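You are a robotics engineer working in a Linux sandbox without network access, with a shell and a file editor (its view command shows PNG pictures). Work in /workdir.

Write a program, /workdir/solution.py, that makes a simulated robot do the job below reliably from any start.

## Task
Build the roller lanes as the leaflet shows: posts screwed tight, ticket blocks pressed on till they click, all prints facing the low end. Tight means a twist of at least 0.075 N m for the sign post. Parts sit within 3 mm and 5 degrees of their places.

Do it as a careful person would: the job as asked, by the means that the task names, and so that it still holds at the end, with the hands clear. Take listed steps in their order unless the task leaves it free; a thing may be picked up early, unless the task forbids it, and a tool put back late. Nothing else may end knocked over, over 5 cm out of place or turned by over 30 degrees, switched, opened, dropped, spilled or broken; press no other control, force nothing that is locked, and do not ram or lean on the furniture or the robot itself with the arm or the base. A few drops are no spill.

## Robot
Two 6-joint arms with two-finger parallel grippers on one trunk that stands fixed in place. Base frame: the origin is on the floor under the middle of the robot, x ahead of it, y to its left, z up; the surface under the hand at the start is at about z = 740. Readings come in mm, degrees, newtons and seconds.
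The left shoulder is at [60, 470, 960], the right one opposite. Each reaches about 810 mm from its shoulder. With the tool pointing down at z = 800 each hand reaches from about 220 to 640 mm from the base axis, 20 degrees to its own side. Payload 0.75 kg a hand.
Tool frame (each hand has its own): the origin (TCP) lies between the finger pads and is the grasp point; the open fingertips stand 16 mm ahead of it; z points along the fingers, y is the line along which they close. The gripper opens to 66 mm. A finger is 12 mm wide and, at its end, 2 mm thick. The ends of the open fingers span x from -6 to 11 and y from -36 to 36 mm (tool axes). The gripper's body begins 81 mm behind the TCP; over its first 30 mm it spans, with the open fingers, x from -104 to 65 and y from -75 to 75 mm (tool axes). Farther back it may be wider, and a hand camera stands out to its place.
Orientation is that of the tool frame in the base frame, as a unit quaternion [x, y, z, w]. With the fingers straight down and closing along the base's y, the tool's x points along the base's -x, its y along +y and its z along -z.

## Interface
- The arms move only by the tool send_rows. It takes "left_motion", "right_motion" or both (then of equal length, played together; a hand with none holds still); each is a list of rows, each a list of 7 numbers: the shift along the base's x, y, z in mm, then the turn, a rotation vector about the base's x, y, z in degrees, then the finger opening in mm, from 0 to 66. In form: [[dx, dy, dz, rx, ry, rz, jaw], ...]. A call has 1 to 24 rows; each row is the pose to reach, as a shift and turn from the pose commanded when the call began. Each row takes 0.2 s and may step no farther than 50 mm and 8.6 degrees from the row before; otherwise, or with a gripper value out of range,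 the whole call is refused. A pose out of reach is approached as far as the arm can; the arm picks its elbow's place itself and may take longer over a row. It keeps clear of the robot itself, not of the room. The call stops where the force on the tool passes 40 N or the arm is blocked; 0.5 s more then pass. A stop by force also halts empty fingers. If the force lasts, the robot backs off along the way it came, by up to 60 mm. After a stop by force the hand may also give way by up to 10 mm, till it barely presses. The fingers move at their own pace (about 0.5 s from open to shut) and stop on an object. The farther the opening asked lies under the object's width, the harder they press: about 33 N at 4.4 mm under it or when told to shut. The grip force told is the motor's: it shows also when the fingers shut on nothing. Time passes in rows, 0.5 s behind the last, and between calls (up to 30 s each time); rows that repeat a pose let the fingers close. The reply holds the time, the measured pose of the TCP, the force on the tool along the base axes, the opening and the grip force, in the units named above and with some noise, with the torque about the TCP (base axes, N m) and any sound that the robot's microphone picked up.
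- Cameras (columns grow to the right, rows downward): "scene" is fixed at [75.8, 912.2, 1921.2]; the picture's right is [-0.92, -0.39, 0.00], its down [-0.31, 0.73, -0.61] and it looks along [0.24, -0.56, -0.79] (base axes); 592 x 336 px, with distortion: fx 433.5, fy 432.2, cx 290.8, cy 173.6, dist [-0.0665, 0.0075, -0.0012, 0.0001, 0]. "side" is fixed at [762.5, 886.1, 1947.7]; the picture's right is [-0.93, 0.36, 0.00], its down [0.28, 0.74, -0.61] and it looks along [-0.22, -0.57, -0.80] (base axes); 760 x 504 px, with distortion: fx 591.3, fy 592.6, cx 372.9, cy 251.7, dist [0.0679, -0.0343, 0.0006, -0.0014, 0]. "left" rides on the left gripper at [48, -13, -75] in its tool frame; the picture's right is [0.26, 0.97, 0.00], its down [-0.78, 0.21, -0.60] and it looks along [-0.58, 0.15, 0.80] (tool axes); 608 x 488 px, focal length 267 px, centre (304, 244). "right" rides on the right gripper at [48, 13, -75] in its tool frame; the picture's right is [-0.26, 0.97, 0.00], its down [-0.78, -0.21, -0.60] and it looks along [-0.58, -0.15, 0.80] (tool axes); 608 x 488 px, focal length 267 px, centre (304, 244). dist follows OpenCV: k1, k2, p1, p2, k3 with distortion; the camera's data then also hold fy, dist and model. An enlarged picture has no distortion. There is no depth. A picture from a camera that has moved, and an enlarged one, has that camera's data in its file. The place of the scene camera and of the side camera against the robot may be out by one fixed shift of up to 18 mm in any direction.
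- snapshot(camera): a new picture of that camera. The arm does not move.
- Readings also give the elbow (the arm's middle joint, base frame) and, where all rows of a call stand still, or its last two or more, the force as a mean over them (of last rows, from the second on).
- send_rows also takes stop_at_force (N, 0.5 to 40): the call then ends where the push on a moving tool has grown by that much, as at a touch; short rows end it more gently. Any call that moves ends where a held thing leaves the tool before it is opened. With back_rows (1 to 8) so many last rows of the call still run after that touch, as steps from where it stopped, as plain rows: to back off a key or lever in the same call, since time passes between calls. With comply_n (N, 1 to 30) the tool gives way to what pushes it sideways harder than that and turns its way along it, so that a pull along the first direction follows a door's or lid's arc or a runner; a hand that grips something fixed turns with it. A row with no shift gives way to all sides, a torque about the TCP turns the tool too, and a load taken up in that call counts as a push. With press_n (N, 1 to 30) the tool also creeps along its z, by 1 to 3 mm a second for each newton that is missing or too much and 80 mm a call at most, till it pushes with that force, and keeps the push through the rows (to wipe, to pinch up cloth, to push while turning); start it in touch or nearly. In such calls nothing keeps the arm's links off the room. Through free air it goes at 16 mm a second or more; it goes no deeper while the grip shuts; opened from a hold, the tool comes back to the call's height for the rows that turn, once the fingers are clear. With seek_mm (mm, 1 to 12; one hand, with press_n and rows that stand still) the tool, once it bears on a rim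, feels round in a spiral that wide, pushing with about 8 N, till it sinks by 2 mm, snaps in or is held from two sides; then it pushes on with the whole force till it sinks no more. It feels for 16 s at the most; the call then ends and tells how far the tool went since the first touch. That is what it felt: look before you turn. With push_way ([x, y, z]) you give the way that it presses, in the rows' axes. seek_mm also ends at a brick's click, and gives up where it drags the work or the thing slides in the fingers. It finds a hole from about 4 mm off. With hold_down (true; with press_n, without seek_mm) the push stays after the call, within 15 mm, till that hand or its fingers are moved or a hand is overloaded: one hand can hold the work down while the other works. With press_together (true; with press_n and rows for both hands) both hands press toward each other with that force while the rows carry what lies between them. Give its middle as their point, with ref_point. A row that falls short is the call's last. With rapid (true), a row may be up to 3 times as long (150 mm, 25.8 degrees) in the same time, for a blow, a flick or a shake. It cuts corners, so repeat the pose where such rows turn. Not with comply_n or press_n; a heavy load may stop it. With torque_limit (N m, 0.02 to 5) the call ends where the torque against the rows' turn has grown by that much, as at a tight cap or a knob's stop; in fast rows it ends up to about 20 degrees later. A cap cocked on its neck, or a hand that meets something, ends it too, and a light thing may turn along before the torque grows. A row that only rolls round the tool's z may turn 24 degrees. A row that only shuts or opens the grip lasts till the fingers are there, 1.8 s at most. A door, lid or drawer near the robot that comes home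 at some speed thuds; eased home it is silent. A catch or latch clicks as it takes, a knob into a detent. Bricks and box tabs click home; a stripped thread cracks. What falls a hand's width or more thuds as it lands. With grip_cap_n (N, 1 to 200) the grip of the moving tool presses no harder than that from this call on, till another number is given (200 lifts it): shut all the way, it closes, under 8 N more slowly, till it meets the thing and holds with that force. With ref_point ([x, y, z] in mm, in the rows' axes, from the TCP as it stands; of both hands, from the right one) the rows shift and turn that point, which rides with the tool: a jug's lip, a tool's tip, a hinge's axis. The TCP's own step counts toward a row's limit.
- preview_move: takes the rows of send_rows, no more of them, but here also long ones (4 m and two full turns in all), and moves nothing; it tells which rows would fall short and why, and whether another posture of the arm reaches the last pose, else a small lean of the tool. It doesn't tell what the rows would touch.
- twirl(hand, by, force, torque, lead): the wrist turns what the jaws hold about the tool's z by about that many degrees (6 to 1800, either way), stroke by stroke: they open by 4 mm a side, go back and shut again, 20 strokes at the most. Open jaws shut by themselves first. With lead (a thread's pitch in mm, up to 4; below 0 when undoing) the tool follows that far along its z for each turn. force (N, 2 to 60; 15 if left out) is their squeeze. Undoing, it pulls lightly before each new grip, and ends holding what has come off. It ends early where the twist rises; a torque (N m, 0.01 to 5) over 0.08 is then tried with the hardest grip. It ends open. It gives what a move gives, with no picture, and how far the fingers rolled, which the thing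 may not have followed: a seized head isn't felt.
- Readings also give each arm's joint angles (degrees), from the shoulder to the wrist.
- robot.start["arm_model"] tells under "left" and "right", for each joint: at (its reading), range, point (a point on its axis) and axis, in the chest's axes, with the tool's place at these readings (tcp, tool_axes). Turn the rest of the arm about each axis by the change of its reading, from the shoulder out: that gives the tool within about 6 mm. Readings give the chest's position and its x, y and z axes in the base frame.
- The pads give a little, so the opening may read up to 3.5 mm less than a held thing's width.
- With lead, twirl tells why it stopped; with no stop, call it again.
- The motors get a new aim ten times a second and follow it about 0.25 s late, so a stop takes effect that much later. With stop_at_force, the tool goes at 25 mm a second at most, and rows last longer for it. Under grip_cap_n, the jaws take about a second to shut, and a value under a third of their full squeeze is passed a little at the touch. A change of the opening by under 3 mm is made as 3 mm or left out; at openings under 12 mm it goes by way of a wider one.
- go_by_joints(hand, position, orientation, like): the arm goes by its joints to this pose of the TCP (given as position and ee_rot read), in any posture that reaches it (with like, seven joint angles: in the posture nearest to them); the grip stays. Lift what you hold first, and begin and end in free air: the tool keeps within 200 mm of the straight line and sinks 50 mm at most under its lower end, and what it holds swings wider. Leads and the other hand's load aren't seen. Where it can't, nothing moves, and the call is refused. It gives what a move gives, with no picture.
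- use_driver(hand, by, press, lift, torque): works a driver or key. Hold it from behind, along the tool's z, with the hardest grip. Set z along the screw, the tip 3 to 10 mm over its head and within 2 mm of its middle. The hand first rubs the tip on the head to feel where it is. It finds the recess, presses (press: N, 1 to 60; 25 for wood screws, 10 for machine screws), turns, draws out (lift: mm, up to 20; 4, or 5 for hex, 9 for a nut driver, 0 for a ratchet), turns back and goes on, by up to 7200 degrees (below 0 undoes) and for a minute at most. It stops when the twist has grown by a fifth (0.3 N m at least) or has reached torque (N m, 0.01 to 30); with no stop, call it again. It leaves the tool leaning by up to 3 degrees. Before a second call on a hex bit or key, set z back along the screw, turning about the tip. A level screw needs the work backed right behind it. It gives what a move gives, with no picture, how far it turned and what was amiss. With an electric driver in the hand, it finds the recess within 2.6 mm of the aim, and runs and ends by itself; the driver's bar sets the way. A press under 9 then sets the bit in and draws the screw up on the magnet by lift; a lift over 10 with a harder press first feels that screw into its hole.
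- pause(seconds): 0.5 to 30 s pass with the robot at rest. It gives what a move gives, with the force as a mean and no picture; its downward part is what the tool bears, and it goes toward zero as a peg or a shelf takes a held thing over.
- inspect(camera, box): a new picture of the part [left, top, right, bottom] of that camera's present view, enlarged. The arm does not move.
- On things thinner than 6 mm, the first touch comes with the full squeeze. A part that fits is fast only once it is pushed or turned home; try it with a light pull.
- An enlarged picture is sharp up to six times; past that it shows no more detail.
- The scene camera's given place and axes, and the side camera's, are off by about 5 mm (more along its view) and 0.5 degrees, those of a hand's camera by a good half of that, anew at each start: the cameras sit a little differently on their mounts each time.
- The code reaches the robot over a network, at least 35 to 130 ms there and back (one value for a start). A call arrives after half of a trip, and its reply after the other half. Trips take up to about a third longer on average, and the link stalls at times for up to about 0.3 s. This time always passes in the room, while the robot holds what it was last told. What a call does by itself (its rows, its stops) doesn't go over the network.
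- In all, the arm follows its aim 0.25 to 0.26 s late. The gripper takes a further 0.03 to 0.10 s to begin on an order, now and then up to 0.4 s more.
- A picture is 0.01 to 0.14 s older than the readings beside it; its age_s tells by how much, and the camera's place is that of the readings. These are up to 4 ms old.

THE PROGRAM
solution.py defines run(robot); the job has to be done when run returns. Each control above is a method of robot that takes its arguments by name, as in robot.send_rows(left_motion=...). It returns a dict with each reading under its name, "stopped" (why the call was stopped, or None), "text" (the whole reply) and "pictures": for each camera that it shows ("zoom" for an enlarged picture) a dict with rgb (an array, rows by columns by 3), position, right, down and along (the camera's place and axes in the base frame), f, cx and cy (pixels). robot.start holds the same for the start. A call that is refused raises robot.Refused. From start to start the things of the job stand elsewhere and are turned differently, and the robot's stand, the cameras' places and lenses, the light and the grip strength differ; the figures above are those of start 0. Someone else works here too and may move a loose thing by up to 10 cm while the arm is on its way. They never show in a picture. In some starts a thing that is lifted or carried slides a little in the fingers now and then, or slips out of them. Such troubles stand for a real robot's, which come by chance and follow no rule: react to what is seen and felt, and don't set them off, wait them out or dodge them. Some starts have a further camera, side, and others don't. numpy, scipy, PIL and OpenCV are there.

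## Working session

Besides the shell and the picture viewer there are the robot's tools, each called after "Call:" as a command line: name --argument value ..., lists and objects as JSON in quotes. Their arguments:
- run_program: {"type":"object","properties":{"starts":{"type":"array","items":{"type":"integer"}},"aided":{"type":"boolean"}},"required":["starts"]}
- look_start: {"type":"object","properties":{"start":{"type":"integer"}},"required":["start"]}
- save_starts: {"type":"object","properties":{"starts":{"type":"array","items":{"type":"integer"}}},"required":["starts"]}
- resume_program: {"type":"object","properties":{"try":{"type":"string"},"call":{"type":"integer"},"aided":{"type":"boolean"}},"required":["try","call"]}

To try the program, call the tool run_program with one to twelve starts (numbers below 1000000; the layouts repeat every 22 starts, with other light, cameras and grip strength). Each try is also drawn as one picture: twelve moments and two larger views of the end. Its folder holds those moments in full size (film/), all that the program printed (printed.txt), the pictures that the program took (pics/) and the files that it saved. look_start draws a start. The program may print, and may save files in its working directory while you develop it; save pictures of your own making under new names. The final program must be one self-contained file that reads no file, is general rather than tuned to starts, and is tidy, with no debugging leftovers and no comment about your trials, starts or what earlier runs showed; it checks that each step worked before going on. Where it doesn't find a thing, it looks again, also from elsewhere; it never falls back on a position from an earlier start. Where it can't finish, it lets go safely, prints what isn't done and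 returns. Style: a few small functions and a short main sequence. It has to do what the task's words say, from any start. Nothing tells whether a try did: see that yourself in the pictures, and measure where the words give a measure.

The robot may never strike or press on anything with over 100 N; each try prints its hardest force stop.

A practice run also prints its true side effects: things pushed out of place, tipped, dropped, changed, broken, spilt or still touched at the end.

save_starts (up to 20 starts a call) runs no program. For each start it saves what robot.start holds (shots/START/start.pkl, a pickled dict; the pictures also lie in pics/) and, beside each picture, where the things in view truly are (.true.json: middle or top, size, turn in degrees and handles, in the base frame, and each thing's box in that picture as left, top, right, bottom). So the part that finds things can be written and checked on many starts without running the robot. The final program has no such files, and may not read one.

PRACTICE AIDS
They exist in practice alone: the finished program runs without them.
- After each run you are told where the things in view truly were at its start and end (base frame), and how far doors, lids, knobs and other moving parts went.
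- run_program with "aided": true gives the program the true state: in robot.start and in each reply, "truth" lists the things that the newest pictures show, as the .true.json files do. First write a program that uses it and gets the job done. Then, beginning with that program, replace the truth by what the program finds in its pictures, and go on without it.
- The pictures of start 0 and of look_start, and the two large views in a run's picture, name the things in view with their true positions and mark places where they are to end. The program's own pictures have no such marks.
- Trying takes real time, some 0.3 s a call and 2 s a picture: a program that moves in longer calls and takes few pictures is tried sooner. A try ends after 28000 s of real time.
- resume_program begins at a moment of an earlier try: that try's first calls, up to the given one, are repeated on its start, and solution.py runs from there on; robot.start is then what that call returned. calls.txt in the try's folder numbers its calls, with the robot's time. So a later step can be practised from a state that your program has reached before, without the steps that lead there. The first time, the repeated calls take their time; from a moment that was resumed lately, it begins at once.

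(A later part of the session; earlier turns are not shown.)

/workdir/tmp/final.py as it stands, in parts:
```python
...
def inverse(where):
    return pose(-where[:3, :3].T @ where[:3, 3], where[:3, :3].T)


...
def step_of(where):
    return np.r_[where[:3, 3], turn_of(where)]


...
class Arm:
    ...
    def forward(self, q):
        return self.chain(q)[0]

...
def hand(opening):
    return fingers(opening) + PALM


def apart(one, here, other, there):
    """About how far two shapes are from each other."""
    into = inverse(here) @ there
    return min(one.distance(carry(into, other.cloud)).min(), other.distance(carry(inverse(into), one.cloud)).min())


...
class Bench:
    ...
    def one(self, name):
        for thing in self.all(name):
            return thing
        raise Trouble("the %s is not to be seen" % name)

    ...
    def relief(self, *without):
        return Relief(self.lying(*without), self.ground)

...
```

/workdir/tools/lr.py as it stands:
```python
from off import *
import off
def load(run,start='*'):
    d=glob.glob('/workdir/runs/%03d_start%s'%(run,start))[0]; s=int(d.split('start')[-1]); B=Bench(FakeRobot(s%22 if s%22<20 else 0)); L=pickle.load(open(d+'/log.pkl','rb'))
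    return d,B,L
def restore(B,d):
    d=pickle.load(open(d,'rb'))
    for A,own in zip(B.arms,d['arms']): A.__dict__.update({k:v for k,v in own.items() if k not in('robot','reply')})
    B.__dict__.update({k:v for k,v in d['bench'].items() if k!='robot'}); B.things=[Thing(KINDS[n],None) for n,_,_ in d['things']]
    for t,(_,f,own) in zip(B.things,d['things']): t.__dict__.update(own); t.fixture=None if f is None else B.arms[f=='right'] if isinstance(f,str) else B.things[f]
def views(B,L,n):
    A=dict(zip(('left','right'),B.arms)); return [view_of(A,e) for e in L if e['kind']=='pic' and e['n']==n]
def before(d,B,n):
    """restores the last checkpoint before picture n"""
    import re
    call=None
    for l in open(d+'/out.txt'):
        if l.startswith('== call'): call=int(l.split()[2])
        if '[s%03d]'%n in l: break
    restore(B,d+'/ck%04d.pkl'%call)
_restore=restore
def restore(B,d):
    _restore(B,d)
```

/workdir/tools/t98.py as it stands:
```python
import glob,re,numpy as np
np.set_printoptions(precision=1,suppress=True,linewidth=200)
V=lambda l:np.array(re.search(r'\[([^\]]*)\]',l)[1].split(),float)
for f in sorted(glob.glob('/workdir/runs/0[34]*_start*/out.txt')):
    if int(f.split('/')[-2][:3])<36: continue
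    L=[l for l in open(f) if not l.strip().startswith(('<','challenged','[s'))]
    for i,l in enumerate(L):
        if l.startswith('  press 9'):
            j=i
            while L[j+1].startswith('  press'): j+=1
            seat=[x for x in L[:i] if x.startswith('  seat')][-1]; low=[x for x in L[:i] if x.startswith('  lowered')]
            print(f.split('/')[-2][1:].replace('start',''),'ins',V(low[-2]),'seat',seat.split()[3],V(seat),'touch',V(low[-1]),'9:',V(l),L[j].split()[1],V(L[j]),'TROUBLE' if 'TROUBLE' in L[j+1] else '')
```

```bash
cd /workdir; grep -h -B9 "seat .* block" runs/04[12]_start*/out.txt | grep -E "lowered|press|seat .* block" | cut -c1-130 | sed -e 's/M \[.*\] w/w/' | head -120
```

```text
  lowered [-0.59 -1.11  0.54] F [-0.5  0.3 13.5] w 16.8 32.7  
  seat yellow block 0.93 127 [0.69 0.35 1.74 0.35 0.24 0.58]
  lowered [-0.9 -0.4  0.3] F [ 0.8  0.9 11.2] w 16.8 33.2  
  seat orange block 0.96 103 [-0.39  0.1   2.14 -0.48 -1.26  0.44]
  lowered [-0.86  0.22  1.09] F [ 2.4  3.6 14.4] w 16.8 33.1  
  seat yellow block 0.95 129 [ 0.23  1.07  0.02  0.92 -0.04 -1.06]
  lowered [-1.42  0.63  0.52] F [-0.2 -1.  12.5] w 16.8 32.4  
  seat orange block 0.92 59 [ 0.59  0.75  0.2  -0.45  0.23 -4.61]
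  lowered [-0.01 -1.65  0.3 ] F [ 0.1  0.8 13.8] w 16.8 32.8  
  seat yellow block 0.95 104 [ 0.06  1.15  1.97 -0.24 -0.2  -3.66]
  lowered [-0.67 -0.82 -0.63] F [-4.4 -6.8 12.1] w 16.8 33.0  
  seat orange block 0.81 89 [-1.18  0.25  1.69 -0.4   0.29  0.12]
  lowered [-0.61  0.01 -0.42] F [2.5 2.6 7.2] w 16.8 32.7  
  seat yellow block 1.00 144 [ 0.    1.18  1.53  0.24 -0.1  -1.21]
  lowered [-0.35 -0.59 -0.2 ] F [ 2.9  1.3 11.9] w 16.8 32.9  
  seat orange block 0.97 63 [-0.42  0.68  0.73 -0.95 -0.28 -4.38]
  lowered [-0.29  0.07  1.95] F [-3.8 -9.6 12.4] w 17.0 30.0  heard: snap
  seat yellow block 0.97 135 [ 0.04  0.46 -0.39 -0.34 -0.11  0.32]
  lowered [-0.26  0.2   0.77] F [-1.3 -2.3 12.4] w 17.0 29.7  
  seat orange block 0.72 100 [ 0.66  0.08  0.89  1.56 -0.15  0.58]
  lowered [-1.22 -0.77  0.38] F [ 1.5  2.6 14.8] w 16.9 29.7  
  seat yellow block 0.87 116 [-0.37  0.79 -0.33 -0.88 -0.34 -0.11]
  lowered [-0.95 -0.34  0.2 ] F [-0.9 -0.3 14.8] w 16.9 29.8  
  seat orange block 0.79 111 [-0.01  0.85  0.59  0.18  0.07 -1.36]
  lowered [-1.    1.   -2.74] F [ 2.3  6.1 16.2] w 17.0 31.9  
  seat yellow block 0.96 132 [ 0.55  1.17  1.39  0.13 -0.29  0.58]
  lowered [-1.05  0.79 -0.35] F [-1.2 -2.3 14.7] w 17.0 31.7  heard: snap
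  seat orange block 0.92 59 [ 0.15  0.78 -0.14 -1.27  0.11 -0.1 ]
  lowered [ 0.87 -2.73  0.99] F [-3.4 -3.1 11. ] w 16.8 32.9  
  seat yellow block 0.91 78 [ 0.63  0.15  0.67 -0.07 -0.05  0.07]
  lowered [0.54 0.6  1.88] F [ 8.6 -4.2 14. ] w 16.8 33.1  
  seat orange block 0.76 98 [ 0.28  0.38 -0.41  1.08  0.53  3.76]
  lowered [-0.49 -0.29  0.92] F [ 2.5 -4.6 12.8] w 16.8 33.3  
  press 9 [-0.86 -0.39  1.72] F [ 1.9 -3.1 16.2] w 16.8 32.5  heard: snap
  seat yellow block 0.78 111 [-0.28  0.41  0.23  1.01 -0.32  0.44]
  lowered [-0.84 -0.04  1.19] F [ 1.1  1.2 12. ] w 16.8 33.1  
  press 9 [-1.16  0.32  2.17] F [ -6.2 -12.9  16.7] w 16.8 33.4  heard: snap
  seat orange block 0.93 77 [ 0.23 -0.03 -0.74 -1.41  0.08  0.28]
  lowered [ 0.31 -1.25  1.49] F [-8.3 -5.9 14.1] w 17.3 28.2  heard: snap
  seat yellow block 0.93 70 [ 0.44  0.28 -0.61 -0.07  0.24  0.8 ]
  lowered [0.28 0.64 0.37] F [ 15.3 -11.3  11.9] w 16.8 27.9  
  press 9 [0.23 0.63 0.89] F [12.3 -9.2 15.9] w 16.8 28.1  
  press 12 [0.22 0.78 0.88] F [11.9 -8.6 17.9] w 16.8 27.5  
  press 15 [0.29 0.54 1.17] F [ 0.1  0.6 21.5] w 16.8 28.4  
  press 18 [0.14 0.73 1.53] F [ 19.  -13.4  28.9] w 16.8 28.4  
  seat orange block 0.89 119 [0.57 0.28 5.62 0.84 1.03 2.43]
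  lowered [-1.03 -1.38 -0.36] F [-2.  -4.1 11. ] w 16.8 31.1  
  press 9 [-1.19 -1.1   0.21] F [ 1.2  4.  14.6] w 16.8 30.9  
  press 12 [-1.38 -0.88  0.98] F [ 2.2  4.5 18.5] w 16.8 31.3  heard: snap
  seat yellow block 1.00 52 [-0.34  0.67 -1.03 -0.97 -0.24 -0.96]
  lowered [-0.49 -0.75 -0.61] F [3.1 3.1 9.1] w 16.8 31.4  
  press 9 [-1.24 -0.46  0.68] F [ 1.3  1.6 12.6] w 16.8 30.9  heard: snap
  seat orange block 1.00 133 [ 0.09  1.09 -0.44 -0.13 -0.33  0.03]
  lowered [-0.67 -1.48 -1.35] F [-2.5  1.6  7. ] w 16.8 28.0  
  press 9 [-0.8  -1.21 -0.88] F [-4.2  5.7 16.3] w 16.8 28.1  
  press 12 [-1.33 -0.35 -0.24] F [-5.4  8.  19.2] w 16.8 28.3  heard: snap
  seat yellow block 0.97 73 [-0.02 -0.16 -0.75 -2.4   0.08 -0.3 ]
  lowered [-0.94  0.03  0.12] F [ 1.4  1.6 12.7] w 16.8 28.1  
  press 9 [-0.81  0.65  0.88] F [ 1.4  3.  16.7] w 16.8 27.9  
  press 12 [-0.8   0.7   1.69] F [-3.8  0.  19.5] w 16.8 27.5  heard: snap
  seat orange block 0.79 80 [ 0.27  0.79 -0.06  0.09 -0.02 -1.53]
  lowered [-0.26 -1.47  0.01] F [-4.  -3.8 14.3] w 17.0 25.6  
  press 9 [-0.01 -1.39  0.91] F [-6.8 -6.6 17.3] w 17.0 25.8  
  press 12 [-0.29 -1.08  1.2 ] F [-1.3 -1.9 21.6] w 17.0 26.3  heard: snap
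  seat yellow block 0.85 88 [ 0.12  0.81 -0.39 -0.96 -0.07 -0.14]
  lowered [ 0.17 -0.47 -0.07] F [-7.9 -7.6  9.8] w 17.0 25.8  
  press 9 [ 0.25 -0.25  0.06] F [ 1.3  1.1 13.7] w 17.0 26.0  
  press 12 [ 0.26 -0.35  0.85] F [ 2.2  2.9 18.2] w 17.0 26.3  heard: snap
  seat orange block 0.94 120 [-0.4   0.76  4.07  0.45 -0.93  1.1 ]
  lowered [0.81 0.25 2.68] F [ 7.4  2.8 13.9] w 16.7 32.1  
  press 9 [0.93 0.83 3.27] F [ 2.8  0.7 17.6] w 16.9 32.1  heard: snap
  seat yellow block 0.67 95 [-0.05  0.16 -0.47  1.96 -1.06 -0.1 ]
  lowered [-0.37 -0.27  0.27] F [ 5.1  4.1 14.7] w 16.7 31.8  
  press 9 [-0.04  0.21  1.26] F [ 1.1 -1.2 19.8] w 16.7 32.1  heard: snap
  seat orange block 0.76 87 [-0.23  0.03 -0.4   2.   -0.57 -0.38]
  lowered [-0.37 -0.05  0.12] F [-1.8 -5.2  9.6] w 16.9 29.9  
  press 9 [-0.52 -0.24  0.51] F [ 1.5  4.1 15.3] w 16.9 30.5  
  press 12 [-1.33  0.07  1.25] F [ 1.2 -0.4 19.9] w 17.1 30.0  heard: snap
  seat yellow block 1.00 87 [ 0.68  0.15  2.89 -0.62  1.06  0.3 ]
  lowered [-0.87 -0.47 -0.08] F [-1.7 -4.4 11.8] w 16.9 30.0  
  press 9 [-0.79  0.1   0.42] F [-1.5 -3.5 17.1] w 16.9 30.4  
  press 12 [-1.06 -0.04  1.42] F [-1.8 -3.7 18.5] w 16.9 30.2  heard: snap
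  seat orange block 0.81 113 [ 0.28  0.44  0.4  -0.28 -0.3  -0.34]
```

```bash
cd /workdir; grep -l "block isn't fast\|doesn't click\|no click" runs/*/out.txt; echo; grep -c "press 30" runs/*/out.txt | grep -v ":0"; echo; grep -h "doesn't sit well" -B2 runs/03[5-9]*/out.txt runs/04*/out.txt | grep "seat " ; echo; cd tools; python3 t98.py 2>&1 | tail -60
```

```text
runs/039_start69/out.txt
runs/039_start73/out.txt
runs/040_start93/out.txt


  seat stop 0.80 116 [-0.34  0.49  5.33  0.29 -0.75  0.38] [0.8  0.32 1.16 0.35 0.8  0.14]
  seat post 0.10 7 [ 0.02 -0.18  0.16  0.3  -0.7  -0.  ] [0.88 0.72 3.46 0.64 0.8  2.  ]
  seat orange block 0.92 59 [ 0.59  0.75  0.2  -0.45  0.23 -4.61]
  seat orange block 0.89 119 [0.57 0.28 5.62 0.84 1.03 2.43]
  seat stop 0.82 136 [ 0.11 -0.64  6.04 -0.11  0.39  0.13]
  seat post 0.13 8 [ 0.06  0.12  0.07 -0.18 -0.47 -0.01]

37_62 ins [0.  0.9 1.1] seat 0.74 [-0.1  0.1 -0.   0.9 -0.1  0.8] touch [-0.2  0.2  1. ] 9: [-0.2  1.   1.7] 15 [0. 1. 3.] 
37_63 ins [-0.5 -0.5 -0.9] seat 0.96 [ 0.3 -0.1 -0.1 -2.   0.6 -0.2] touch [-0.  -0.5 -1.9] 9: [ 0.3  0.1 -0.9] 9 [ 0.3  0.1 -0.9] 
37_63 ins [-0.9 -0.9  0.3] seat 0.87 [-0.2  0.8  0.6  0.6 -0.2  2.5] touch [ 0.4  0.2 -0.9] 9: [0.8 1.3 0.3] 9 [0.8 1.3 0.3] 
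37_71 ins [-0.5 -2.9 -1.9] seat 0.70 [ 1.1 -0.2  1.1  2.   1.9  2.1] touch [-0.  -1.2  0.6] 9: [ 0.4 -0.9  2.3] 9 [ 0.4 -0.9  2.3] 
37_84 ins [ 0.2 -0.5 -2.4] seat 0.74 [ 0.1  0.2  0.9  2.1  0.2 -0.8] touch [ 0.  -1.   1.3] 9: [ 0.2 -0.4  3. ] 9 [ 0.2 -0.4  3. ] 
39_115 ins [ 0.8 -0.7  0.3] seat 1.00 [-0.3 -0.   0.5 -0.5 -0.4 -0.2] touch [ 0.4 -0.2  0.8] 9: [-0.3 -0.8  1.7] 12 [ 0.  -0.6  2.7] 
39_66 ins [-0.5 -0.8 -0.9] seat 1.00 [-0.5  1.1  1.8 -0.3 -0.1  0.8] touch [ 0.4 -0.7 -0.4] 9: [-0.1 -0.4  0.7] 9 [-0.1 -0.4  0.7] 
39_66 ins [-0.6 -0.5 -2.4] seat 0.86 [-0.4  0.1  2.9  0.1 -0.8 -0.3] touch [-0.8 -1.3 -1. ] 9: [-1.2 -1.1 -0.5] 12 [-0.9 -0.4  0.4] 
39_67 ins [ 0.  -0.4  0.4] seat 0.96 [ 0.3 -0.1  0.8 -0.3  0.4  0.5] touch [-0.9 -0.5  0.2] 9: [-0.7 -0.3  1.3] 9 [-0.7 -0.3  1.3] 
39_67 ins [-0.6 -0.1  0.7] seat 1.00 [ 0.2  0.1  0.8 -0.  -0.3 -0.9] touch [ 0.2 -0.5  0.8] 9: [-0.3 -0.6  1.3] 12 [-0.1 -0.2  2.4] 
39_68 ins [-0.5  0.1  0.3] seat 0.95 [ 0.5  0.7  1.4  0.6 -0.2 -1.3] touch [-0.3  0.9 -0.7] 9: [-0.3  0.4  0.6] 9 [-0.3  0.4  0.6] 
39_69 ins [-0.9 -0.   0.4] seat 0.91 [ 0.3  0.2 -0.9 -1.4  0.2 -0.4] touch [ 0.7 -0.6  1.4] 9: [ 0.8 -0.5  1.5] 24 [ 0.7 -0.5  1.7] TROUBLE
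39_69 ins [ 0.7 -0.6  1.4] seat 0.91 [ 0.3  0.2 -0.9 -1.4  0.2 -0.4] touch [ 2.1 -1.3  1.5] 9: [ 2.  -1.2  1.6] 21 [ 2.  -1.2  1.8] TROUBLE
39_69 ins [ 2.1 -1.3  1.5] seat 0.91 [ 0.3  0.2 -0.9 -1.4  0.2 -0.4] touch [-0.6  1.1  0.7] 9: [-0.6  1.1  0.8] 24 [-0.6  1.3  1. ] TROUBLE
39_69 ins [-0.6  1.1  0.7] seat 0.91 [ 0.3  0.2 -0.9 -1.4  0.2 -0.4] touch [-0.1 -0.2  1.1] 9: [-0.1 -0.1  1.3] 18 [-0.2 -0.   1.2] TROUBLE
39_70 ins [-0.5  0.3 -4.6] seat 0.99 [ 0.  -0.1 -0.6 -2.6  0.2  0.9] touch [0.9 0.5 0.4] 9: [0.9 0.3 0.7] 15 [ 0.8 -0.4  1.5] 
39_70 ins [-0.3  0.7 -0.1] seat 0.79 [-0.2  0.9 -1.   0.9  0.   0.1] touch [ 0.1  0.9 -0.5] 9: [0.3 0.2 0.6] 9 [0.3 0.2 0.6] 
39_73 ins [-0.9  0.7  0.3] seat 0.98 [-0.  -0.1 -0.  -0.2  0.1 -0.5] touch [ 0.7 -0.3  0.2] 9: [ 0.7 -0.2  0.3] 24 [ 0.6 -0.2  0.4] TROUBLE
39_73 ins [ 0.7 -0.3  0.2] seat 0.98 [-0.  -0.1 -0.  -0.2  0.1 -0.5] touch [-0.3 -0.6  1.8] 9: [-0.5 -0.5  1.9] 21 [-0.7 -0.6  1.9] TROUBLE
39_73 ins [-0.3 -0.6  1.8] seat 0.98 [-0.  -0.1 -0.  -0.2  0.1 -0.5] touch [0.1 0.4 0. ] 9: [0.1 0.5 0.1] 24 [-0.1  0.5  0.2] TROUBLE
39_73 ins [0.1 0.4 0. ] seat 0.98 [-0.  -0.1 -0.  -0.2  0.1 -0.5] touch [-0.1 -1.2  1.9] 9: [-0.1 -1.   2. ] 27 [-0.3 -0.8  2. ] TROUBLE
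40_69 ins [-0.8 -0.8  0.1] seat 0.79 [-0.4  1.3  1.1 -0.  -0.3 -1.2] touch [-0.6 -1.  -0. ] 9: [-0.4 -0.5  0.9] 9 [-0.4 -0.5  0.9] 
40_71 ins [-0.7  1.3 -0.4] seat 0.74 [ 0.   0.4  0.1  1.5 -0.  -2.1] touch [-1.8  0.5 -1.4] 9: [-1.9  0.1 -1. ] 12 [-1.7 -0.2  0.1] 
40_73 ins [-0.9 -0.3  0.1] seat 0.94 [-0.   0.1  1.9 -0.8  0.3  0.5] touch [ 0.6  0.7 -0. ] 9: [0.6 1.3 1. ] 9 [0.6 1.3 1. ] 
40_73 ins [-1.   0.3 -0.1] seat 0.81 [-0.2  0.1  0.7 -0.   0.1  0. ] touch [ 0.1 -0.6 -1.1] 9: [ 0.2 -0.4 -0.7] 12 [ 0.5  0.1 -0. ] 
40_74 ins [-1.2  0.1  0.3] seat 0.87 [ 0.   1.1  0.4  1.5  0.2 -0.1] touch [ 0.2 -0.5  0.2] 9: [-0.   0.2  1.4] 9 [-0.   0.2  1.4] 
40_74 ins [-0.9 -1.5 -1.8] seat 0.93 [ 0.3  0.1  0.9  0.2 -0.2 -1.9] touch [-0.1 -0.1  0.5] 9: [-0.2 -0.2  1.3] 9 [-0.2 -0.2  1.3] 
40_75 ins [-1.2 -1.4  0.7] seat 0.96 [-0.  -0.   0.2 -0.4 -0.   0.5] touch [-0.4  1.2 -0.4] 9: [0.1 1.  0.1] 12 [-0.1  0.5  1.1] 
40_75 ins [-1.2 -0.2  0.5] seat 0.78 [ 0.3  0.8  0.9  1.  -0.1 -1.9] touch [-0.8  0.8 -0.6] 9: [-0.6  0.3  0.1] 12 [-0.4  0.2  0.9] 
40_76 ins [-0.2 -0.5 -0.3] seat 1.00 [-0.3  1.3  1.  -0.1 -0.6  0.5] touch [-0.4  0.3  0.1] 9: [0.2 0.1 1.2] 9 [0.2 0.1 1.2] 
40_76 ins [-0.9 -1.8 -0.2] seat 0.94 [-0.4 -0.2  2.7 -1.1 -0.2  0.4] touch [-1.   1.  -0.8] 9: [-0.6  0.6 -0.4] 12 [-0.8  0.3  0.2] 
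40_93 ins [-1.  -4.2 -2.5] seat 0.67 [ 0.1 -1.6  2.  -1.2 -0.1  0.9] touch [-1.4 -1.8 -6.1] 9: [-3.7 -1.9 -5.5] 27 [-17.9   2.2  -0.9] TROUBLE
40_93 ins [-1.4 -1.8 -6.1] seat 0.67 [ 0.1 -1.6  2.  -1.2 -0.1  0.9] touch [-0. -0.  3.] 9: [ 3.5  3.5 16.7] 27 [ 2.2  4.  18.1] TROUBLE
40_93 ins [-0. -0.  3.] seat 0.67 [ 0.1 -1.6  2.  -1.2 -0.1  0.9] touch [ 0.5 -0.1  2.5] 9: [ 0.8 -0.3  4. ] 24 [ 7.6 -7.7 26. ] TROUBLE
41_72 ins [-0.6 -1.1  0.5] seat 0.93 [0.7 0.3 1.7 0.3 0.2 0.6] touch [ 0.1  0.7 -0.2] 9: [0.2 0.9 0.4] 12 [-0.   0.   1.1] 
41_72 ins [-0.9 -0.4  0.3] seat 0.96 [-0.4  0.1  2.1 -0.5 -1.3  0.4] touch [ 0.6 -0.5  0. ] 9: [ 1.2 -0.1  1.4] 9 [ 1.2 -0.1  1.4] 
41_74 ins [-0.9  0.2  1.1] seat 0.95 [ 0.2  1.1  0.   0.9 -0.  -1.1] touch [-0.5  0.1  0.6] 9: [-0.3  0.6  1.4] 9 [-0.3  0.6  1.4] 
41_74 ins [-1.4  0.6  0.5] seat 0.92 [ 0.6  0.8  0.2 -0.5  0.2 -4.6] touch [0.1 0.3 1.2] 9: [0.4 0.6 2.1] 9 [0.4 0.6 2.1] 
41_77 ins [-0.  -1.6  0.3] seat 0.95 [ 0.1  1.1  2.  -0.2 -0.2 -3.7] touch [-0.3 -1.1  0.1] 9: [-0.3 -1.4  0.5] 12 [-0.1 -0.8  1. ] 
41_77 ins [-0.7 -0.8 -0.6] seat 0.81 [-1.2  0.2  1.7 -0.4  0.3  0.1] touch [-0.3  0.1 -0.1] 9: [-0.4  0.2  1. ] 12 [-0.2  0.4  1.9] 
41_79 ins [-0.6  0.  -0.4] seat 1.00 [ 0.   1.2  1.5  0.2 -0.1 -1.2] touch [0.6 0.  0.8] 9: [0.6 0.5 1.3] 12 [1.  0.5 2.4] 
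41_79 ins [-0.3 -0.6 -0.2] seat 0.97 [-0.4  0.7  0.7 -0.9 -0.3 -4.4] touch [ 0.2  0.5 -1.1] 9: [0.8 1.  0.1] 9 [0.8 1.  0.1] 
41_80 ins [-0.3  0.2  0.8] seat 0.72 [ 0.7  0.1  0.9  1.6 -0.1  0.6] touch [ 0.3 -0.3 -1. ] 9: [0.4 0.5 0.1] 9 [0.4 0.5 0.1] 
41_81 ins [-0.9 -0.3  0.2] seat 0.79 [-0.   0.8  0.6  0.2  0.1 -1.4] touch [-0.3 -1.8 -1.4] 9: [ 0.2 -1.8 -1.1] 15 [ 0.7 -1.3 -0.4] 
41_82 ins [-1.   1.  -2.7] seat 0.96 [ 0.6  1.2  1.4  0.1 -0.3  0.6] touch [ 0.7 -0.2 -0.2] 9: [ 1.  -0.5  0.1] 12 [ 1.1 -0.9  1.1] 
41_93 ins [ 0.9 -2.7  1. ] seat 0.91 [ 0.6  0.1  0.7 -0.1 -0.1  0.1] touch [ 0.8  0.1 -0.5] 9: [ 0.6 -0.1  0.2] 12 [0.6 0.3 1.2] 
41_93 ins [0.5 0.6 1.9] seat 0.76 [ 0.3  0.4 -0.4  1.1  0.5  3.8] touch [-0.8  0.8  0.4] 9: [-1.   1.2  0.9] 12 [-0.6  0.5  1.9] 
42_100 ins [-0.3  0.9 -0.3] seat 75 [1.  0.2 1.9 0.3 0.1 0.2] touch [-0.5 -0.3  0.9] 9: [-0.9 -0.4  1.7] 9 [-0.9 -0.4  1.7] 
42_100 ins [-0.5 -0.3  0.9] seat 0.78 [-0.3  0.4  0.2  1.  -0.3  0.4] touch [-0.8 -0.   1.2] 9: [-1.2  0.3  2.2] 9 [-1.2  0.3  2.2] 
42_106 ins [ 0.3 -1.2  1.5] seat 0.93 [ 0.4  0.3 -0.6 -0.1  0.2  0.8] touch [0.3 0.6 0.4] 9: [0.2 0.6 0.9] 18 [0.1 0.7 1.5] 
42_83 ins [ 0.6  1.4 -1.1] seat 75 [ 1.2 -1.1  1.6  0.4 -0.3 -0.1] touch [-1.  -1.4 -0.4] 9: [-1.2 -1.1  0.2] 12 [-1.4 -0.9  1. ] 
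42_83 ins [-1.  -1.4 -0.4] seat 1.00 [-0.3  0.7 -1.  -1.  -0.2 -1. ] touch [-0.5 -0.8 -0.6] 9: [-1.2 -0.5  0.7] 9 [-1.2 -0.5  0.7] 
42_85 ins [-0.1 -1.1 -1.2] seat 78 [-0.9  0.9 -0.6  0.3  0.6  0.6] touch [-0.7 -1.5 -1.4] 9: [-0.8 -1.2 -0.9] 12 [-1.3 -0.3 -0.2] 
42_85 ins [-0.7 -1.5 -1.4] seat 0.97 [-0.  -0.2 -0.8 -2.4  0.1 -0.3] touch [-0.9  0.   0.1] 9: [-0.8  0.7  0.9] 12 [-0.8  0.7  1.7] 
42_88 ins [ 1.   0.6 -0.9] seat 71 [ 0.8 -0.   1.8 -0.1  0.5  0.2] touch [-0.3 -1.5  0. ] 9: [-0.  -1.4  0.9] 12 [-0.3 -1.1  1.2] 
42_88 ins [-0.3 -1.5  0. ] seat 0.85 [ 0.1  0.8 -0.4 -1.  -0.1 -0.1] touch [ 0.2 -0.5 -0.1] 9: [ 0.2 -0.2  0.1] 12 [ 0.3 -0.3  0.8] 
42_89 ins [ 0.2  1.4 -0.8] seat 53 [-0.6  0.8  2.1  0.1  0.1 -0.2] touch [0.8 0.2 2.7] 9: [0.9 0.8 3.3] 9 [0.9 0.8 3.3] 
42_89 ins [0.8 0.2 2.7] seat 0.67 [-0.1  0.2 -0.5  2.  -1.1 -0.1] touch [-0.4 -0.3  0.3] 9: [-0.   0.2  1.3] 9 [-0.   0.2  1.3] 
42_92 ins [ 0.5  0.3 -0.1] seat 78 [ 0.1 -0.4  2.  -0.3  1.   0. ] touch [-0.4 -0.1  0.1] 9: [-0.5 -0.2  0.5] 12 [-1.3  0.1  1.2] 
42_92 ins [-0.4 -0.1  0.1] seat 1.00 [ 0.7  0.1  2.9 -0.6  1.1  0.3] touch [-0.9 -0.5 -0.1] 9: [-0.8  0.1  0.4] 12 [-1.1 -0.   1.4] 
```

```bash
cd /workdir/tools; cat > t104.py <<'E'
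from lr import *
d,B,L=load(42,106)
before(d,B,126)
deck=B.one('deck'); A=B.arms[0]; on=False
rel=B.relief()
for e in L:
    if e['kind']=='show' and e['n']==127: on=True; D=e['places'][0]
    if e['kind']=='show' and e['n']==128: on=False
    if on and e['kind']=='take' and e['side']=='left':
        T=A.forward(e['read']+A.offsets); r=e['r']
        gaps={t.kind.name+str(t.local[:2,3]):round(apart(hand(17),T,t.shape,D@t.local),1) for t in B.things if t.fixture is deck}
        g=sorted(gaps.items(),key=lambda k:k[1])[:2]
        print(e['call'],step_of(inverse(D)@T).round(1),r['left_force'],r['left_width'],g,[l for l in r['text'].split('\n') if not l.startswith(('left_','right_','chest','truth','clock'))])
E
python3 t104.py; grep -n -i "heard\|sound" ../runs/042_start106/calls.txt | head; tail -30 ../runs/042_start106/printed.txt | cut -c1-300
```

```text
1028 [  50.4 -126.9   59.4   -0.3 -156.4    0.6] [18.3, -13.9, 0.6] 16.8 [('rail[96.  0.]', np.float64(11.5)), ('rail[0. 0.]', np.float64(23.0))] ["left joints allow a turn about the tool's z of: [290.0, -50.0]"]
1029 [  51.  -126.3   46.3    0.4 -156.6    0.4] [2.9, -1.4, 3.6] 16.8 [('rail[96.  0.]', np.float64(7.5)), ('rail[0. 0.]', np.float64(23.3))] ["left joints allow a turn about the tool's z of: [290.0, -50.0]"]
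1030 [  50.9 -125.6   41.     0.2 -156.6   -0. ] [-9.2, 5.7, 2.2] 16.8 [('rail[96.  0.]', np.float64(6.7)), ('rail[0. 0.]', np.float64(23.6))] ["left joints allow a turn about the tool's z of: [290.0, -50.0]"]
1031 [  52.6 -124.4   36.4    0.3 -156.8   -0.5] [-3.6, 2.7, 0.7] 16.8 [('rail[96.  0.]', np.float64(5.1)), ('rail[0. 0.]', np.float64(22.8))] ["left joints allow a turn about the tool's z of: [290.0, -50.0]"]
1032 [  52.3 -125.9   40.5   -0.2 -156.7   -0.1] [7.0, -4.1, 1.3] 16.8 [('rail[96.  0.]', np.float64(6.3)), ('rail[0. 0.]', np.float64(23.6))] ["left joints allow a turn about the tool's z of: [290.0, -50.0]"]
1033 [  51.9 -126.2   38.2   -0.3 -156.6    0.2] [-0.6, 0.5, 2.3] 16.8 [('rail[96.  0.]', np.float64(5.3)), ('rail[0. 0.]', np.float64(23.6))] ["left joints allow a turn about the tool's z of: [290.0, -50.0]"]
1034 [  51.8 -126.2   32.3   -0.3 -156.4    0.3] [-3.9, 3.2, 2.2] 16.8 [('rail[96.  0.]', np.float64(5.4)), ('rail[0. 0.]', np.float64(21.7))] ["left joints allow a turn about the tool's z of: [290.0, -50.0]"]
1035 [  51.8 -125.7   27.9   -0.3 -156.4    0.2] [-2.7, 3.1, 2.9] 16.8 [('rail[96.  0.]', np.float64(4.9)), ('rail[0. 0.]', np.float64(19.5))] ["left joints allow a turn about the tool's z of: [290.0, -50.0]"]
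1036 [  51.7 -125.8   26.2    0.5 -156.2    0.2] [15.3, -11.3, 11.9] 16.8 [('rail[96.  0.]', np.float64(4.1)), ('rail[0. 0.]', np.float64(18.1))] ["left joints allow a turn about the tool's z of: [290.0, -50.0]"]
1037 [  51.7 -125.9   25.7    1.  -156.2    0.2] [12.3, -9.2, 15.9] 16.8 [('rail[96.  0.]', np.float64(3.7)), ('rail[0. 0.]', np.float64(17.7))] ["left joints allow a turn about the tool's z of: [290.0, -50.0]"]
1038 [  51.6 -125.9   25.7    1.2 -156.1    0.2] [11.9, -8.6, 17.9] 16.8 [('rail[96.  0.]', np.float64(3.6)), ('rail[0. 0.]', np.float64(17.9))] ["left joints allow a turn about the tool's z of: [290.0, -50.0]"]
1039 [  51.9 -125.8   25.4    1.7 -155.9    0.3] [0.1, 0.6, 21.5] 16.8 [('rail[96.  0.]', np.float64(3.1)), ('rail[0. 0.]', np.float64(18.0))] ["left joints allow a turn about the tool's z of: [290.0, -50.0]"]
1040 [  51.9 -125.9   25.     2.5 -155.5    0.4] [19.0, -13.4, 28.9] 16.8 [('rail[96.  0.]', np.float64(3.2)), ('rail[0. 0.]', np.float64(18.6))] ["left joints allow a turn about the tool's z of: [290.0, -50.0]"]
1041 [  52.5 -125.5   26.9    3.  -155.5    0.3] [-6.2, 5.5, 1.2] 16.8 [('rail[96.  0.]', np.float64(3.6)), ('rail[0. 0.]', np.float64(18.5))] ["left joints allow a turn about the tool's z of: [290.0, -50.0]"]
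1042 [  51.1 -125.3   27.     2.8 -155.4    0.6] [5.5, -2.9, -1.3] 31.0 [('rail[96.  0.]', np.float64(4.1)), ('rail[0. 0.]', np.float64(18.4))] ["left joints allow a turn about the tool's z of: [290.0, -50.0]"]
1043 [  58.3 -123.8   46.7    2.8 -155.4    0.4] [14.8, -10.9, -3.4] 31.0 [('rail[96.  0.]', np.float64(7.1)), ('rail[0. 0.]', np.float64(25.7))] ["left joints allow a turn about the tool's z of: [290.0, -50.0]"]
1044 [  58.6 -124.3   96.9    3.1 -155.4    0.5] [-2.0, 1.8, -4.4] 31.0 [('rail[96.  0.]', np.float64(18.6)), ('rail[0. 0.]', np.float64(34.0))] ["left joints allow a turn about the tool's z of: [290.0, -50.0]"]
Not done: set orange block, set stop, set stop, set header
GAVE UP
```

```bash
cd /workdir; for r in 039_start69 039_start73 040_start93 042_start106; do echo $r; grep -n "<.*heard\|isn't fast\|== call.*block" runs/$r/out.txt | cut -c1-150; done; echo; cat runs/0[34]*/out.txt | grep -o "> .*heard.*" | sed 's/stops so far: [0-9]*//' | sort | uniq -c | sort -rn | head -20
```

```text
039_start69
458:    <869> heard: snap
464:== call 875 clock 1467.6 real 1353 yellow block
481:TROUBLE the yellow block isn't fast [('build', 2110)]
546:TROUBLE the yellow block isn't fast [('build', 2110)]
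610:TROUBLE the yellow block isn't fast [('build', 2110)]
672:TROUBLE the yellow block isn't fast [('build', 2110)]
039_start73
462:    <887> heard: snap
469:== call 894 clock 1564.0 real 1482 yellow block
497:    <945> heard: snap
503:== call 951 clock 1664.8 real 1563 orange block
520:TROUBLE the orange block isn't fast [('build', 2110)]
587:TROUBLE the orange block isn't fast [('build', 2110)]
649:TROUBLE the orange block isn't fast [('build', 2110)]
739:TROUBLE the orange block isn't fast [('build', 2110)]
040_start93
527:== call 923 clock 1702.3 real 1500 yellow block
544:TROUBLE the yellow block isn't fast [('build', 2156)]
617:TROUBLE the yellow block isn't fast [('build', 2156)]
685:TROUBLE the yellow block isn't fast [('build', 2156)]
042_start106
548:    <975> heard: snap
555:== call 982 clock 1711.6 real 1554 yellow block

    103 > heard: snap
      9 > heard: thud
      1 > heard: thud, thud, thud, thud
      1 > heard: thud | stopped in row 6 (right hand): the held thing left the tool; the commanded pose is now the measured one
```

```bash
cd /workdir; grep -n "TROUBLE" runs/042_start90/out.txt | head -2 | cut -c1-200; n=$(grep -n "TROUBLE" runs/042_start90/out.txt | head -1 | cut -d: -f1); sed -n "$((n-22)),$((n))p" runs/042_start90/out.txt | cut -c1-200; echo; cat runs/039*/out.txt runs/04*/out.txt | grep "^  over" | python3 -c "
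import sys,re,numpy as np
M=np.array([[float(x) for x in re.search(r'\[(.*?)\]',l)[1].split()] for l in sys.stdin]); s=np.hypot(M[:,0],M[:,1]); print(len(s),np.percentile(s,[50,90,99,99.7,100]),np.sort(s)[-12:],np.percentile(M[:,2],[0,1,50,99,100]))"; cat src/e_sight.py
```

```text
71:TROUBLE the post doesn't sit well [('build', 2178), ('install', 1890), ('insert', 1723), ('check_seat', 1739)]
154:TROUBLE no post is to be found [('build', 2178), ('install', 1874)]
  CENSUS 16 []
== call 144 clock 240.9 real 292 deck
plan post [ 538.23 -398.6   815.5 ] 2.0 right [0 0] [   4.99   -1.34   73.95  -19.6  -148.89   -5.25]
  fixture holder 1 0.87 520 [-1.09  0.56  0.52  0.12 -0.34  0.04]
    [s007]
  at grip [ 0.07 -0.48  0.55]
  shut F [ 2.3 -0.9  3.2] M [0.0, 0.2, 0.14] w 13.3 33.0  
  lifted F [-0.8  0.8 -5.8] M [-0.01, -0.22, -0.09] w 13.3 32.9  
insert right 1.3
  held post 0.89 83 [ 0.78 -0.35 -0.36  0.1  -0.18  0.05]
    [s008]
  fixture deck 2 0.88 239 [-0.56 -0.41  0.99 -0.07 -0.55 -0.  ]
    [s009]
  over [3.8  1.61 4.71] [ 0.62 -0.63  0.1 ]
    stage 8.7 [3.59 0.83 7.78] [9.4 9.6 4.8]
    stage 2.8 [3.05 0.18 1.9 ] [1.1 2.2 2.8]
    stage -3.0 [ 1.42 -1.57 -3.69] [4.4 5.3 6.2]
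  lowered [ 1.19 -2.21 -0.44] F [11.3  9.5 17.9] M [-0.1, 0.28, 0.01] w 13.8 33.2  
  fixture deck 2 0.80 346 [ 0.55 -0.19  1.    0.03 -0.31  0.06]
    [s010]
  seat post 0.13 8 [ 0.06  0.12  0.07 -0.18 -0.47 -0.01]
    [s011]
TROUBLE the post doesn't sit well [('build', 2178), ('install', 1890), ('insert', 1723), ('check_seat', 1739)]

677 [0.43863424 0.90500956 2.61207339 3.20007733 4.12699649] [2.04474937 2.06286209 2.07193147 2.27495055 2.61007663 2.61839646
 2.67710665 2.67860038 2.88211728 3.20923667 3.74882648 4.12699649] [-6.19   -2.5608  0.06    3.2772  6.35  ]


# ---------------------------------------------------------------- pictures

class View:
    """A picture from a hand camera, with the place that the arm's calibration gives it."""

    def __init__(self, arm, picture):
        self.arm, self.read, self.width, self.rgb = arm, arm.read, arm.width, picture["rgb"]
        self.focal, self.centre = picture["f"], np.array([picture["cx"], picture["cy"]]) - 0.5
        self.size = np.array(self.rgb.shape[1::-1])
        axes = Rotation.from_matrix(np.column_stack([picture[k] for k in ("right", "down", "along")]))
        arm.mounts.append(step_of(inverse(arm.forward(arm.read)) @ pose(picture["position"], axes.as_matrix())))
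        self.blind = fingers(self.width)
        self.smooth = cv2.GaussianBlur(self.rgb.astype(np.float32), (0, 0), 0.8)

    @property
    def tool(self):
        return self.arm.forward(self.read + self.arm.offsets)

    @property
    def camera(self):
        return self.tool @ self.arm.lens

    def pixels(self, points):
        """Where points given in the camera's frame show."""
        return points[..., :2] / np.maximum(points[..., 2:], 1.0) * self.focal + self.centre

    def cover(self, shape, where):
        """The pixels that a shape covers, from its pose in the camera's frame."""
        mask = np.zeros(self.size[::-1], np.uint8)
        for solid in shape.solids:
            cv2.fillConvexPoly(mask, cv2.convexHull(self.pixels(carry(where, solid)).astype(np.int32)), 1)
        return mask

    @cached_property
    def clear(self):
        """The pixels that the fingers, and what they hold, leave free."""
        mask = self.cover(self.blind, inverse(self.arm.lens))
        mask[[0, -1]] = mask[:, [0, -1]] = 1
        return cv2.dilate(mask, np.ones((7, 7), np.uint8)) == 0

    def behind(self, load):
        """The same view, blind where a held part shows."""
        view = copy(self)
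        if load:
            view.blind += load.shape.at(load.local)
            vars(view).pop("clear", None)
        return view

    def pick(self, image, pixels):
        column, row = np.moveaxis(np.clip(np.rint(pixels), 0, self.size - 1).astype(int), -1, 0)
        return image[row, column]

    def shows(self, points):
        return (points[..., 2] > 15) & self.pick(self.clear, self.pixels(points))

    def samples(self, shape, where, hiders=(), step=5.0):
        """Points on a shape's edges that should show here, and the edges' directions."""
        local = inverse(self.camera) @ where
        eye = inverse(local)[:3, 3]
        a, b, one, other = shape.edges.transpose(1, 0, 2)
        live = ((a - eye) * one).sum(1) * ((a - eye) * other).sum(1) <= 0
        a, b = a[live], b[live]
        near, far = carry(local, a), carry(local, b)
        spans = length(np.cross(near, far)) / np.maximum(length(near + far) / 2, 60) ** 2 * self.focal
        ends = np.cumsum(spans)
        marks = np.arange(step / 2, ends[-1], step)
        edge = np.searchsorted(ends, marks)
        points = b[edge] + ((ends[edge] - marks) / spans[edge])[:, None] * (a - b)[edge]
        keep = self.shows(carry(local, points))
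        for other_shape, other_place in [(shape, where), *hiders]:
            into = inverse(other_place) @ where
            keep[keep] = ~other_shape.hides(carry(into, eye), carry(into, points[keep]))
        return points[keep], unit(b - a)[edge][keep]

    def across(self, local, points, along):
        """The pixels of edge points and the edges' normals in the picture."""
        at = self.pixels(carry(local, points))
        way = unit(self.pixels(carry(local, points + along)) - at)
        return at, way[:, ::-1] * [-1, 1]

    def nearest_edges(self, at, normal, reach):
        """For each pixel the best edge along its normal, and how plain that edge is."""
        steps = np.arange(-reach - 1.5, reach + 1.6, 0.5)
        spots = at[:, None] + steps[:, None] * normal[:, None]
        sideways = normal[:, None, ::-1] * [1.5, -1.5]
        colours = np.mean([cv2.remap(self.smooth, (spots + k * sideways).astype(np.float32), None, cv2.INTER_LINEAR,
                                     borderMode=cv2.BORDER_REPLICATE) for k in (-1, 0, 1)], axis=0)
        change = length(colours[:, 2:] - colours[:, :-2])
        before, middle, after = change[:, :-2], change[:, 1:-1], change[:, 2:]
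        contrast = middle / (colours[:, 2:-2].mean(2) + 25)
        worth = ((middle >= before) & (middle > after) & (contrast > 0.035)) * np.sqrt(contrast.clip(0, 0.4))
        best = np.arange(len(at)), (worth * np.exp(-(steps[2:-2] / reach) ** 2)).argmax(1)
        bend = np.minimum(before[best] - 2 * middle[best] + after[best], -1e-6)
        shift = steps[2:-2][best[1]] + (0.25 * (before[best] - after[best]) / bend).clip(-0.5, 0.5)
        return at + shift[:, None] * normal, (worth[best] > 0) * np.minimum(contrast[best] / 0.12, 1)

    @cached_property
    def tints(self):
        """Red and blue against green, and the green itself, as logarithms."""
        return np.log(self.smooth + 4) @ np.float32([[1, 0, 0], [-1, -1, 1], [0, 1, 0]])

    @cached_property
    def colours(self):
        """Masks of the colours of the job, with the table's wood for a white balance."""
        wooden = (abs(self.tints - self.arm.wood) < (0.12, 0.15, 0.7)).all(2)
        wood = np.median(self.tints[wooden], 0) if wooden.mean() > 0.08 else self.arm.wood
        red, blue, light = np.moveaxis(self.tints - wood + (0.2, -0.32, 0), 2, 0)
        plain = (abs(red + 0.02) < 0.12) & (abs(blue) < 0.13) | (self.smooth.min(2) > 240)
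        warm = red + 0.1 * (self.smooth[..., 0] > 245)
        masks = dict(wood=(abs(red - 0.2) < 0.12) & (abs(blue + 0.34) < 0.17), white=plain & (light > 0.1),
                     grey=plain & (abs(light + 0.25) < 0.5), dark=plain & (light < -0.5), blue=abs(blue - 0.4) < 0.2,
                     navy=blue > 0.62, yellow=(blue < -0.3) & (blue + 3 * red < -0.22),
                     orange=(blue < -0.33) & (warm > 0.36) & (warm - blue / 2 > 0.6),
                     red=(blue > -0.2) & (red > 0.3), pale=plain & (light > -0.5))
        for printed in ("navy", "yellow", "orange"):
            masks[printed] = cv2.morphologyEx(np.uint8(masks[printed]), cv2.MORPH_CLOSE, np.ones((21, 21))) > 0
        return masks

    @cached_property
    def slopes(self):
        """The strongest colour change at each pixel, as a vector of length up to 1."""
        change = np.stack([cv2.Sobel(self.smooth, -1, 1 - k, k) / 8 for k in (0, 1)], -1)
        change = np.take_along_axis(change, length(change).argmax(2)[..., None, None], 2)[:, :, 0]
        contrast = length(change) / (self.smooth.mean(2) + 25)
        return unit(change) * ((contrast - 0.01) / 0.05).clip(0, 1)[..., None]


def balance(arm, views):
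    """Takes the warmest of the large areas on the table to be wood, for the white balance of an arm's camera."""
    spots = corners(range(300, 800, 8), range(-700, 700, 8), [TABLE])
    seen = [(view, carry(inverse(view.camera), spots)) for view in views if view.arm is arm]
    tints = np.vstack([view.pick(view.tints, view.pixels(points[view.shows(points)])) for view, points in seen])
    tenths = np.array_split(tints[np.argsort(tints[:, 0] - tints[:, 1])], 10)
    arm.wood = np.median(tenths[7], 0)


class Fit:
    """The pose near a guess at which a shape's edges lie best on the edges in some views.

    spread says how far off the guess may be, in mm and degrees along the shape's own axes.
    """

    def __init__(self, views, shape, guess, spread, reaches=(6, 4, 3, 2), hiders=()):
        self.place, self.share, self.count = guess, 0.0, 0
        self.knowledge = prior = np.diag(1 / np.square(spread, dtype=float))
        for reach in reaches:
            self.pairs = [p for p in (self.match(view, shape, hiders, reach) for view in views) if p]
            if not self.pairs:
                return
            for _ in range(4):
                miss, slope, plain = (np.concatenate(x) for x in zip(*(self.misses(*p) for p in self.pairs)))
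                weight = plain / (1 + (miss / (0.3 * reach)) ** 2) ** 2
                self.knowledge = slope.T * weight @ slope + prior
                pull = slope.T * weight @ miss - prior @ step_of(inverse(guess) @ self.place)
                self.place = stepped(self.place, np.linalg.solve(self.knowledge, pull))
            self.weight, self.count = weight, int(np.sum((plain > 0) & (abs(miss) < 1)))
            self.share = self.count / len(miss)

    def match(self, view, shape, hiders, reach):
        points, along = view.samples(shape, self.place, hiders)
        if len(points):
            at, normal = view.across(inverse(view.camera) @ self.place, points, along)
            return (view, points, normal, *view.nearest_edges(at, normal, reach))

    def misses(self, view, points, normal, found, plain):
        local = inverse(view.camera) @ self.place
        seen = carry(local, points)
        slope = np.c_[normal, -(normal * seen[:, :2]).sum(1) / seen[:, 2]] * view.focal / seen[:, 2:] @ local[:3, :3]
        return ((found - view.pixels(seen)) * normal).sum(1), np.c_[slope, np.radians(np.cross(points, slope))], plain


def scan(view, shape, guess, steps, hiders=(), best=2):
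    """Those steps from a guess that put the shape's edges best on the picture's."""
    points, along = view.samples(shape, guess, hiders)
    if len(points) < 8:
        return []
    points, along = (x[::len(points) // 150 + 1] for x in (points, along))
    local = inverse(view.camera) @ guess
    turns = local[:3, :3] @ turn(steps[:, 3:])
    seen = points @ turns.transpose(0, 2, 1) + carry(local, steps[:, :3])[:, None]
    at = view.pixels(seen)
    way = unit(view.pixels(seen + along @ turns.transpose(0, 2, 1)) - at)
    slope = view.pick(view.slopes, at)
    agree = abs(way[..., 0] * slope[..., 1] - way[..., 1] * slope[..., 0]) - abs((way * slope).sum(2))
    score, found = (agree * view.pick(view.clear, at)).mean(1), []
    for _ in range(best):
        k = score.argmax()
        found.append(stepped(guess, steps[k]))
        score[length(at - at[k]).mean(1) < 3] = -1
    return found


def lattice(spread, counts):
    return np.array(list(itertools.product(*(np.linspace(-s, s, n) if n > 1 else [0] for s, n in zip(spread, counts)))))


def flat_lattice(shift, shifts, yaw, yaws):
    return lattice((shift, shift, 0, 0, 0, yaw), (shifts, shifts, 1, 1, 1, yaws))
```

```bash
cd /workdir; cat src/b_shapes.py | sed -n 1,60p; grep -n "stray\|hunt\|tint\|TROUBLE\|CENSUS\|locate post" runs/042_start90/out.txt | cut -c1-220; ls runs/042_start90/*.pkl
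```

```text
# ---------------------------------------------------------------- shapes

class Shape:
    """Convex solids that hide and block, and the edges that a camera sees on them.

    An edge is two ends and two face normals; with normals it shows only as an outline.
    """

    def __init__(self, solids=(), edges=()):
        self.solids, self.edges = [np.array(s, float) for s in solids], np.reshape(edges, (-1, 4, 3))

    def __add__(self, other):
        return Shape(self.solids + other.solids, np.vstack([self.edges, other.edges]))

    def at(self, where):
        edges = self.edges @ where[:3, :3].T
        edges[:, :2] += where[:3, 3]
        return Shape([carry(where, s) for s in self.solids], edges)

    @cached_property
    def planes(self):
        faces = [np.unique(ConvexHull(s).equations.round(3), axis=0) for s in self.solids]
        planes = np.tile([0, 0, 0, -1e3], (len(faces), max(map(len, faces)), 1))
        for row, face in zip(planes, faces):
            row[:len(face)] = face
        return planes

    @cached_property
    def cloud(self):
        """Points along the ridges of the solids."""
        points = []
        for solid in self.solids:
            hull = ConvexHull(solid)
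            for face, others in enumerate(hull.neighbors):
                for other in others[others > face]:
                    if hull.equations[face, :3] @ hull.equations[other, :3] < 0.999:
                        a, b = solid[np.intersect1d(hull.simplices[face], hull.simplices[other])]
                        points += list(np.linspace(a, b, int(length(b - a) / 7) + 2))
        return np.unique(np.round(points, 2), axis=0)

    def hides(self, eye, points):
        height = (self.planes[..., :3] @ eye + self.planes[..., 3])[..., None]
        slope = self.planes[..., :3] @ (points - eye).T
        share = -height / np.where(abs(slope) < 1e-9, 1e-9, slope)
        enter = np.where(slope <= -1e-9, share, 0).max(1).clip(0)
        leave = np.where(slope > -1e-9, share, 1).min(1).clip(None, 1)
        return ((leave - enter) * length(points - eye) > 0.7).any(0)

    def distance(self, points):
        return (self.planes[..., :3] @ points.T + self.planes[..., 3:]).max(1).min(0)


def lines(pairs):
    return Shape(edges=[(a, b, (0, 0, 0), (0, 0, 0)) for a, b in pairs])


def loop(points):
    return lines(zip(points, np.roll(points, -1, axis=0)))
12:  CENSUS 16 []
49:  CENSUS 16 []
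71:TROUBLE the post doesn't sit well [('build', 2178), ('install', 1890), ('insert', 1723), ('check_seat', 1739)]
74:  CENSUS 16 []
82:  locate post [0.77 0.6  0.61 0.56]
83:    tint 0.17 0.00
84:    tint 0.21 0.00
85:    tint 0.21 0.00
86:    tint 0.59 0.15
87:  hunt post 1.73 [370.89  -3.31 785.57]
88:    tint 0.22 0.00
89:  hunt post 1.14 [355.89  -9.39 796.27]
90:    tint 0.20 0.00
91:  stray post 0.43 [753.46 -70.97 746.54] [-0.13 -0.09 -0.09  0.43 -0.08 -0.1 ]
93:  CENSUS 16 []
96:  CENSUS 16 []
154:TROUBLE no post is to be found [('build', 2178), ('install', 1874)]
157:  CENSUS 16 []
165:  locate post [0.73 0.75 0.63 0.64]
166:    tint 0.22 0.00
167:    tint 0.34 0.00
168:    tint 0.21 0.00
169:    tint 0.60 0.10
170:  hunt post 1.26 [ 521.39 -235.66  807.42]
171:    tint 0.72 0.90
172:  hunt post 1.27 [ 508.79 -283.05  808.18]
173:    tint 0.84 0.91
174:  stray post 0.84 [ 540.34 -283.57  801.16] [-0.08  0.04 -0.09  0.39  0.72  0.84]
176:  CENSUS 16 []
178:  CENSUS 16 []
188:TROUBLE the right arm was stopped: stopped in row 20 (right hand): the held thing left the tool; the commanded pose is now the measured one [('build', 2178), ('install', 1890), ('insert', 1706), ('go', 1338), ('trave
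191:  CENSUS 16 ['side rail 600,-274,764 (deck 224,186,3) yaw -127 tilt 90 off 105']
199:  locate post [0.74 0.51 0.65 0.54]
200:    tint 0.17 0.03
201:    tint 0.35 0.00
202:    tint 0.35 0.00
203:    tint 0.66 0.87
204:  hunt post 13.46 [ 652.09 -252.35  770.15]
205:    tint 0.60 0.70
206:  hunt post 12.29 [ 656.95 -263.62  768.36]
207:    tint 0.58 0.87
208:  stray post 0.66 [765.06 -72.65 742.88] [-0.1   0.05  0.05  0.66  0.6   0.58]
210:  CENSUS 16 ['side rail 600,-274,764 (deck 225,186,3) yaw -127 tilt 90 off 104']
212:  CENSUS 16 ['side rail 600,-274,764 (deck 225,186,3) yaw -127 tilt 90 off 104']
214:TROUBLE the post is out of reach [('build', 2178), ('install', 1887)]
217:  CENSUS 16 ['side rail 600,-274,764 (deck 225,186,3) yaw -127 tilt 90 off 104']
225:  locate post [0.85 0.62 0.62 0.62]
226:    tint 0.19 0.00
227:    tint 0.26 0.00
228:    tint 0.17 0.00
229:    tint 0.69 0.03
230:  hunt post 9.05 [ 653.5  -249.33  774.67]
231:    tint 0.72 0.90
232:  hunt post 7.70 [ 671.94 -267.24  763.97]
233:    tint 0.43 0.94
234:  stray post 0.72 [ 649.32 -230.19  767.05] [-0.11 -0.04 -0.13  0.42  0.72  0.43]
236:  CENSUS 16 ['side rail 600,-274,764 (deck 225,186,3) yaw -127 tilt 90 off 105']
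238:  CENSUS 16 ['side rail 600,-274,764 (deck 225,186,3) yaw -127 tilt 90 off 105']
243:TROUBLE the post is not where it was [('build', 2178), ('install', 1888), ('pick', 1634), ('sight_part', 1524)]
246:  CENSUS 16 ['side rail 600,-274,764 (deck 225,186,3) yaw -127 tilt 90 off 105']
runs/042_start90/ck0075.pkl
runs/042_start90/ck0144.pkl
runs/042_start90/ck0244.pkl
runs/042_start90/ck0246.pkl
runs/042_start90/ck0305.pkl
runs/042_start90/ck0384.pkl
runs/042_start90/ck0434.pkl
runs/042_start90/ck0436.pkl
runs/042_start90/ck0510.pkl
runs/042_start90/ck0512.pkl
runs/042_start90/ck0573.pkl
runs/042_start90/ck0575.pkl
runs/042_start90/log.pkl
runs/042_start90/stray014.pkl
runs/042_start90/stray028.pkl
runs/042_start90/stray032.pkl
runs/042_start90/stray035.pkl
runs/042_start90/tr0186.pkl
runs/042_start90/tr0387.pkl
runs/042_start90/tr0450.pkl
runs/042_start90/tr0515.pkl
runs/042_start90/tr0581.pkl
```

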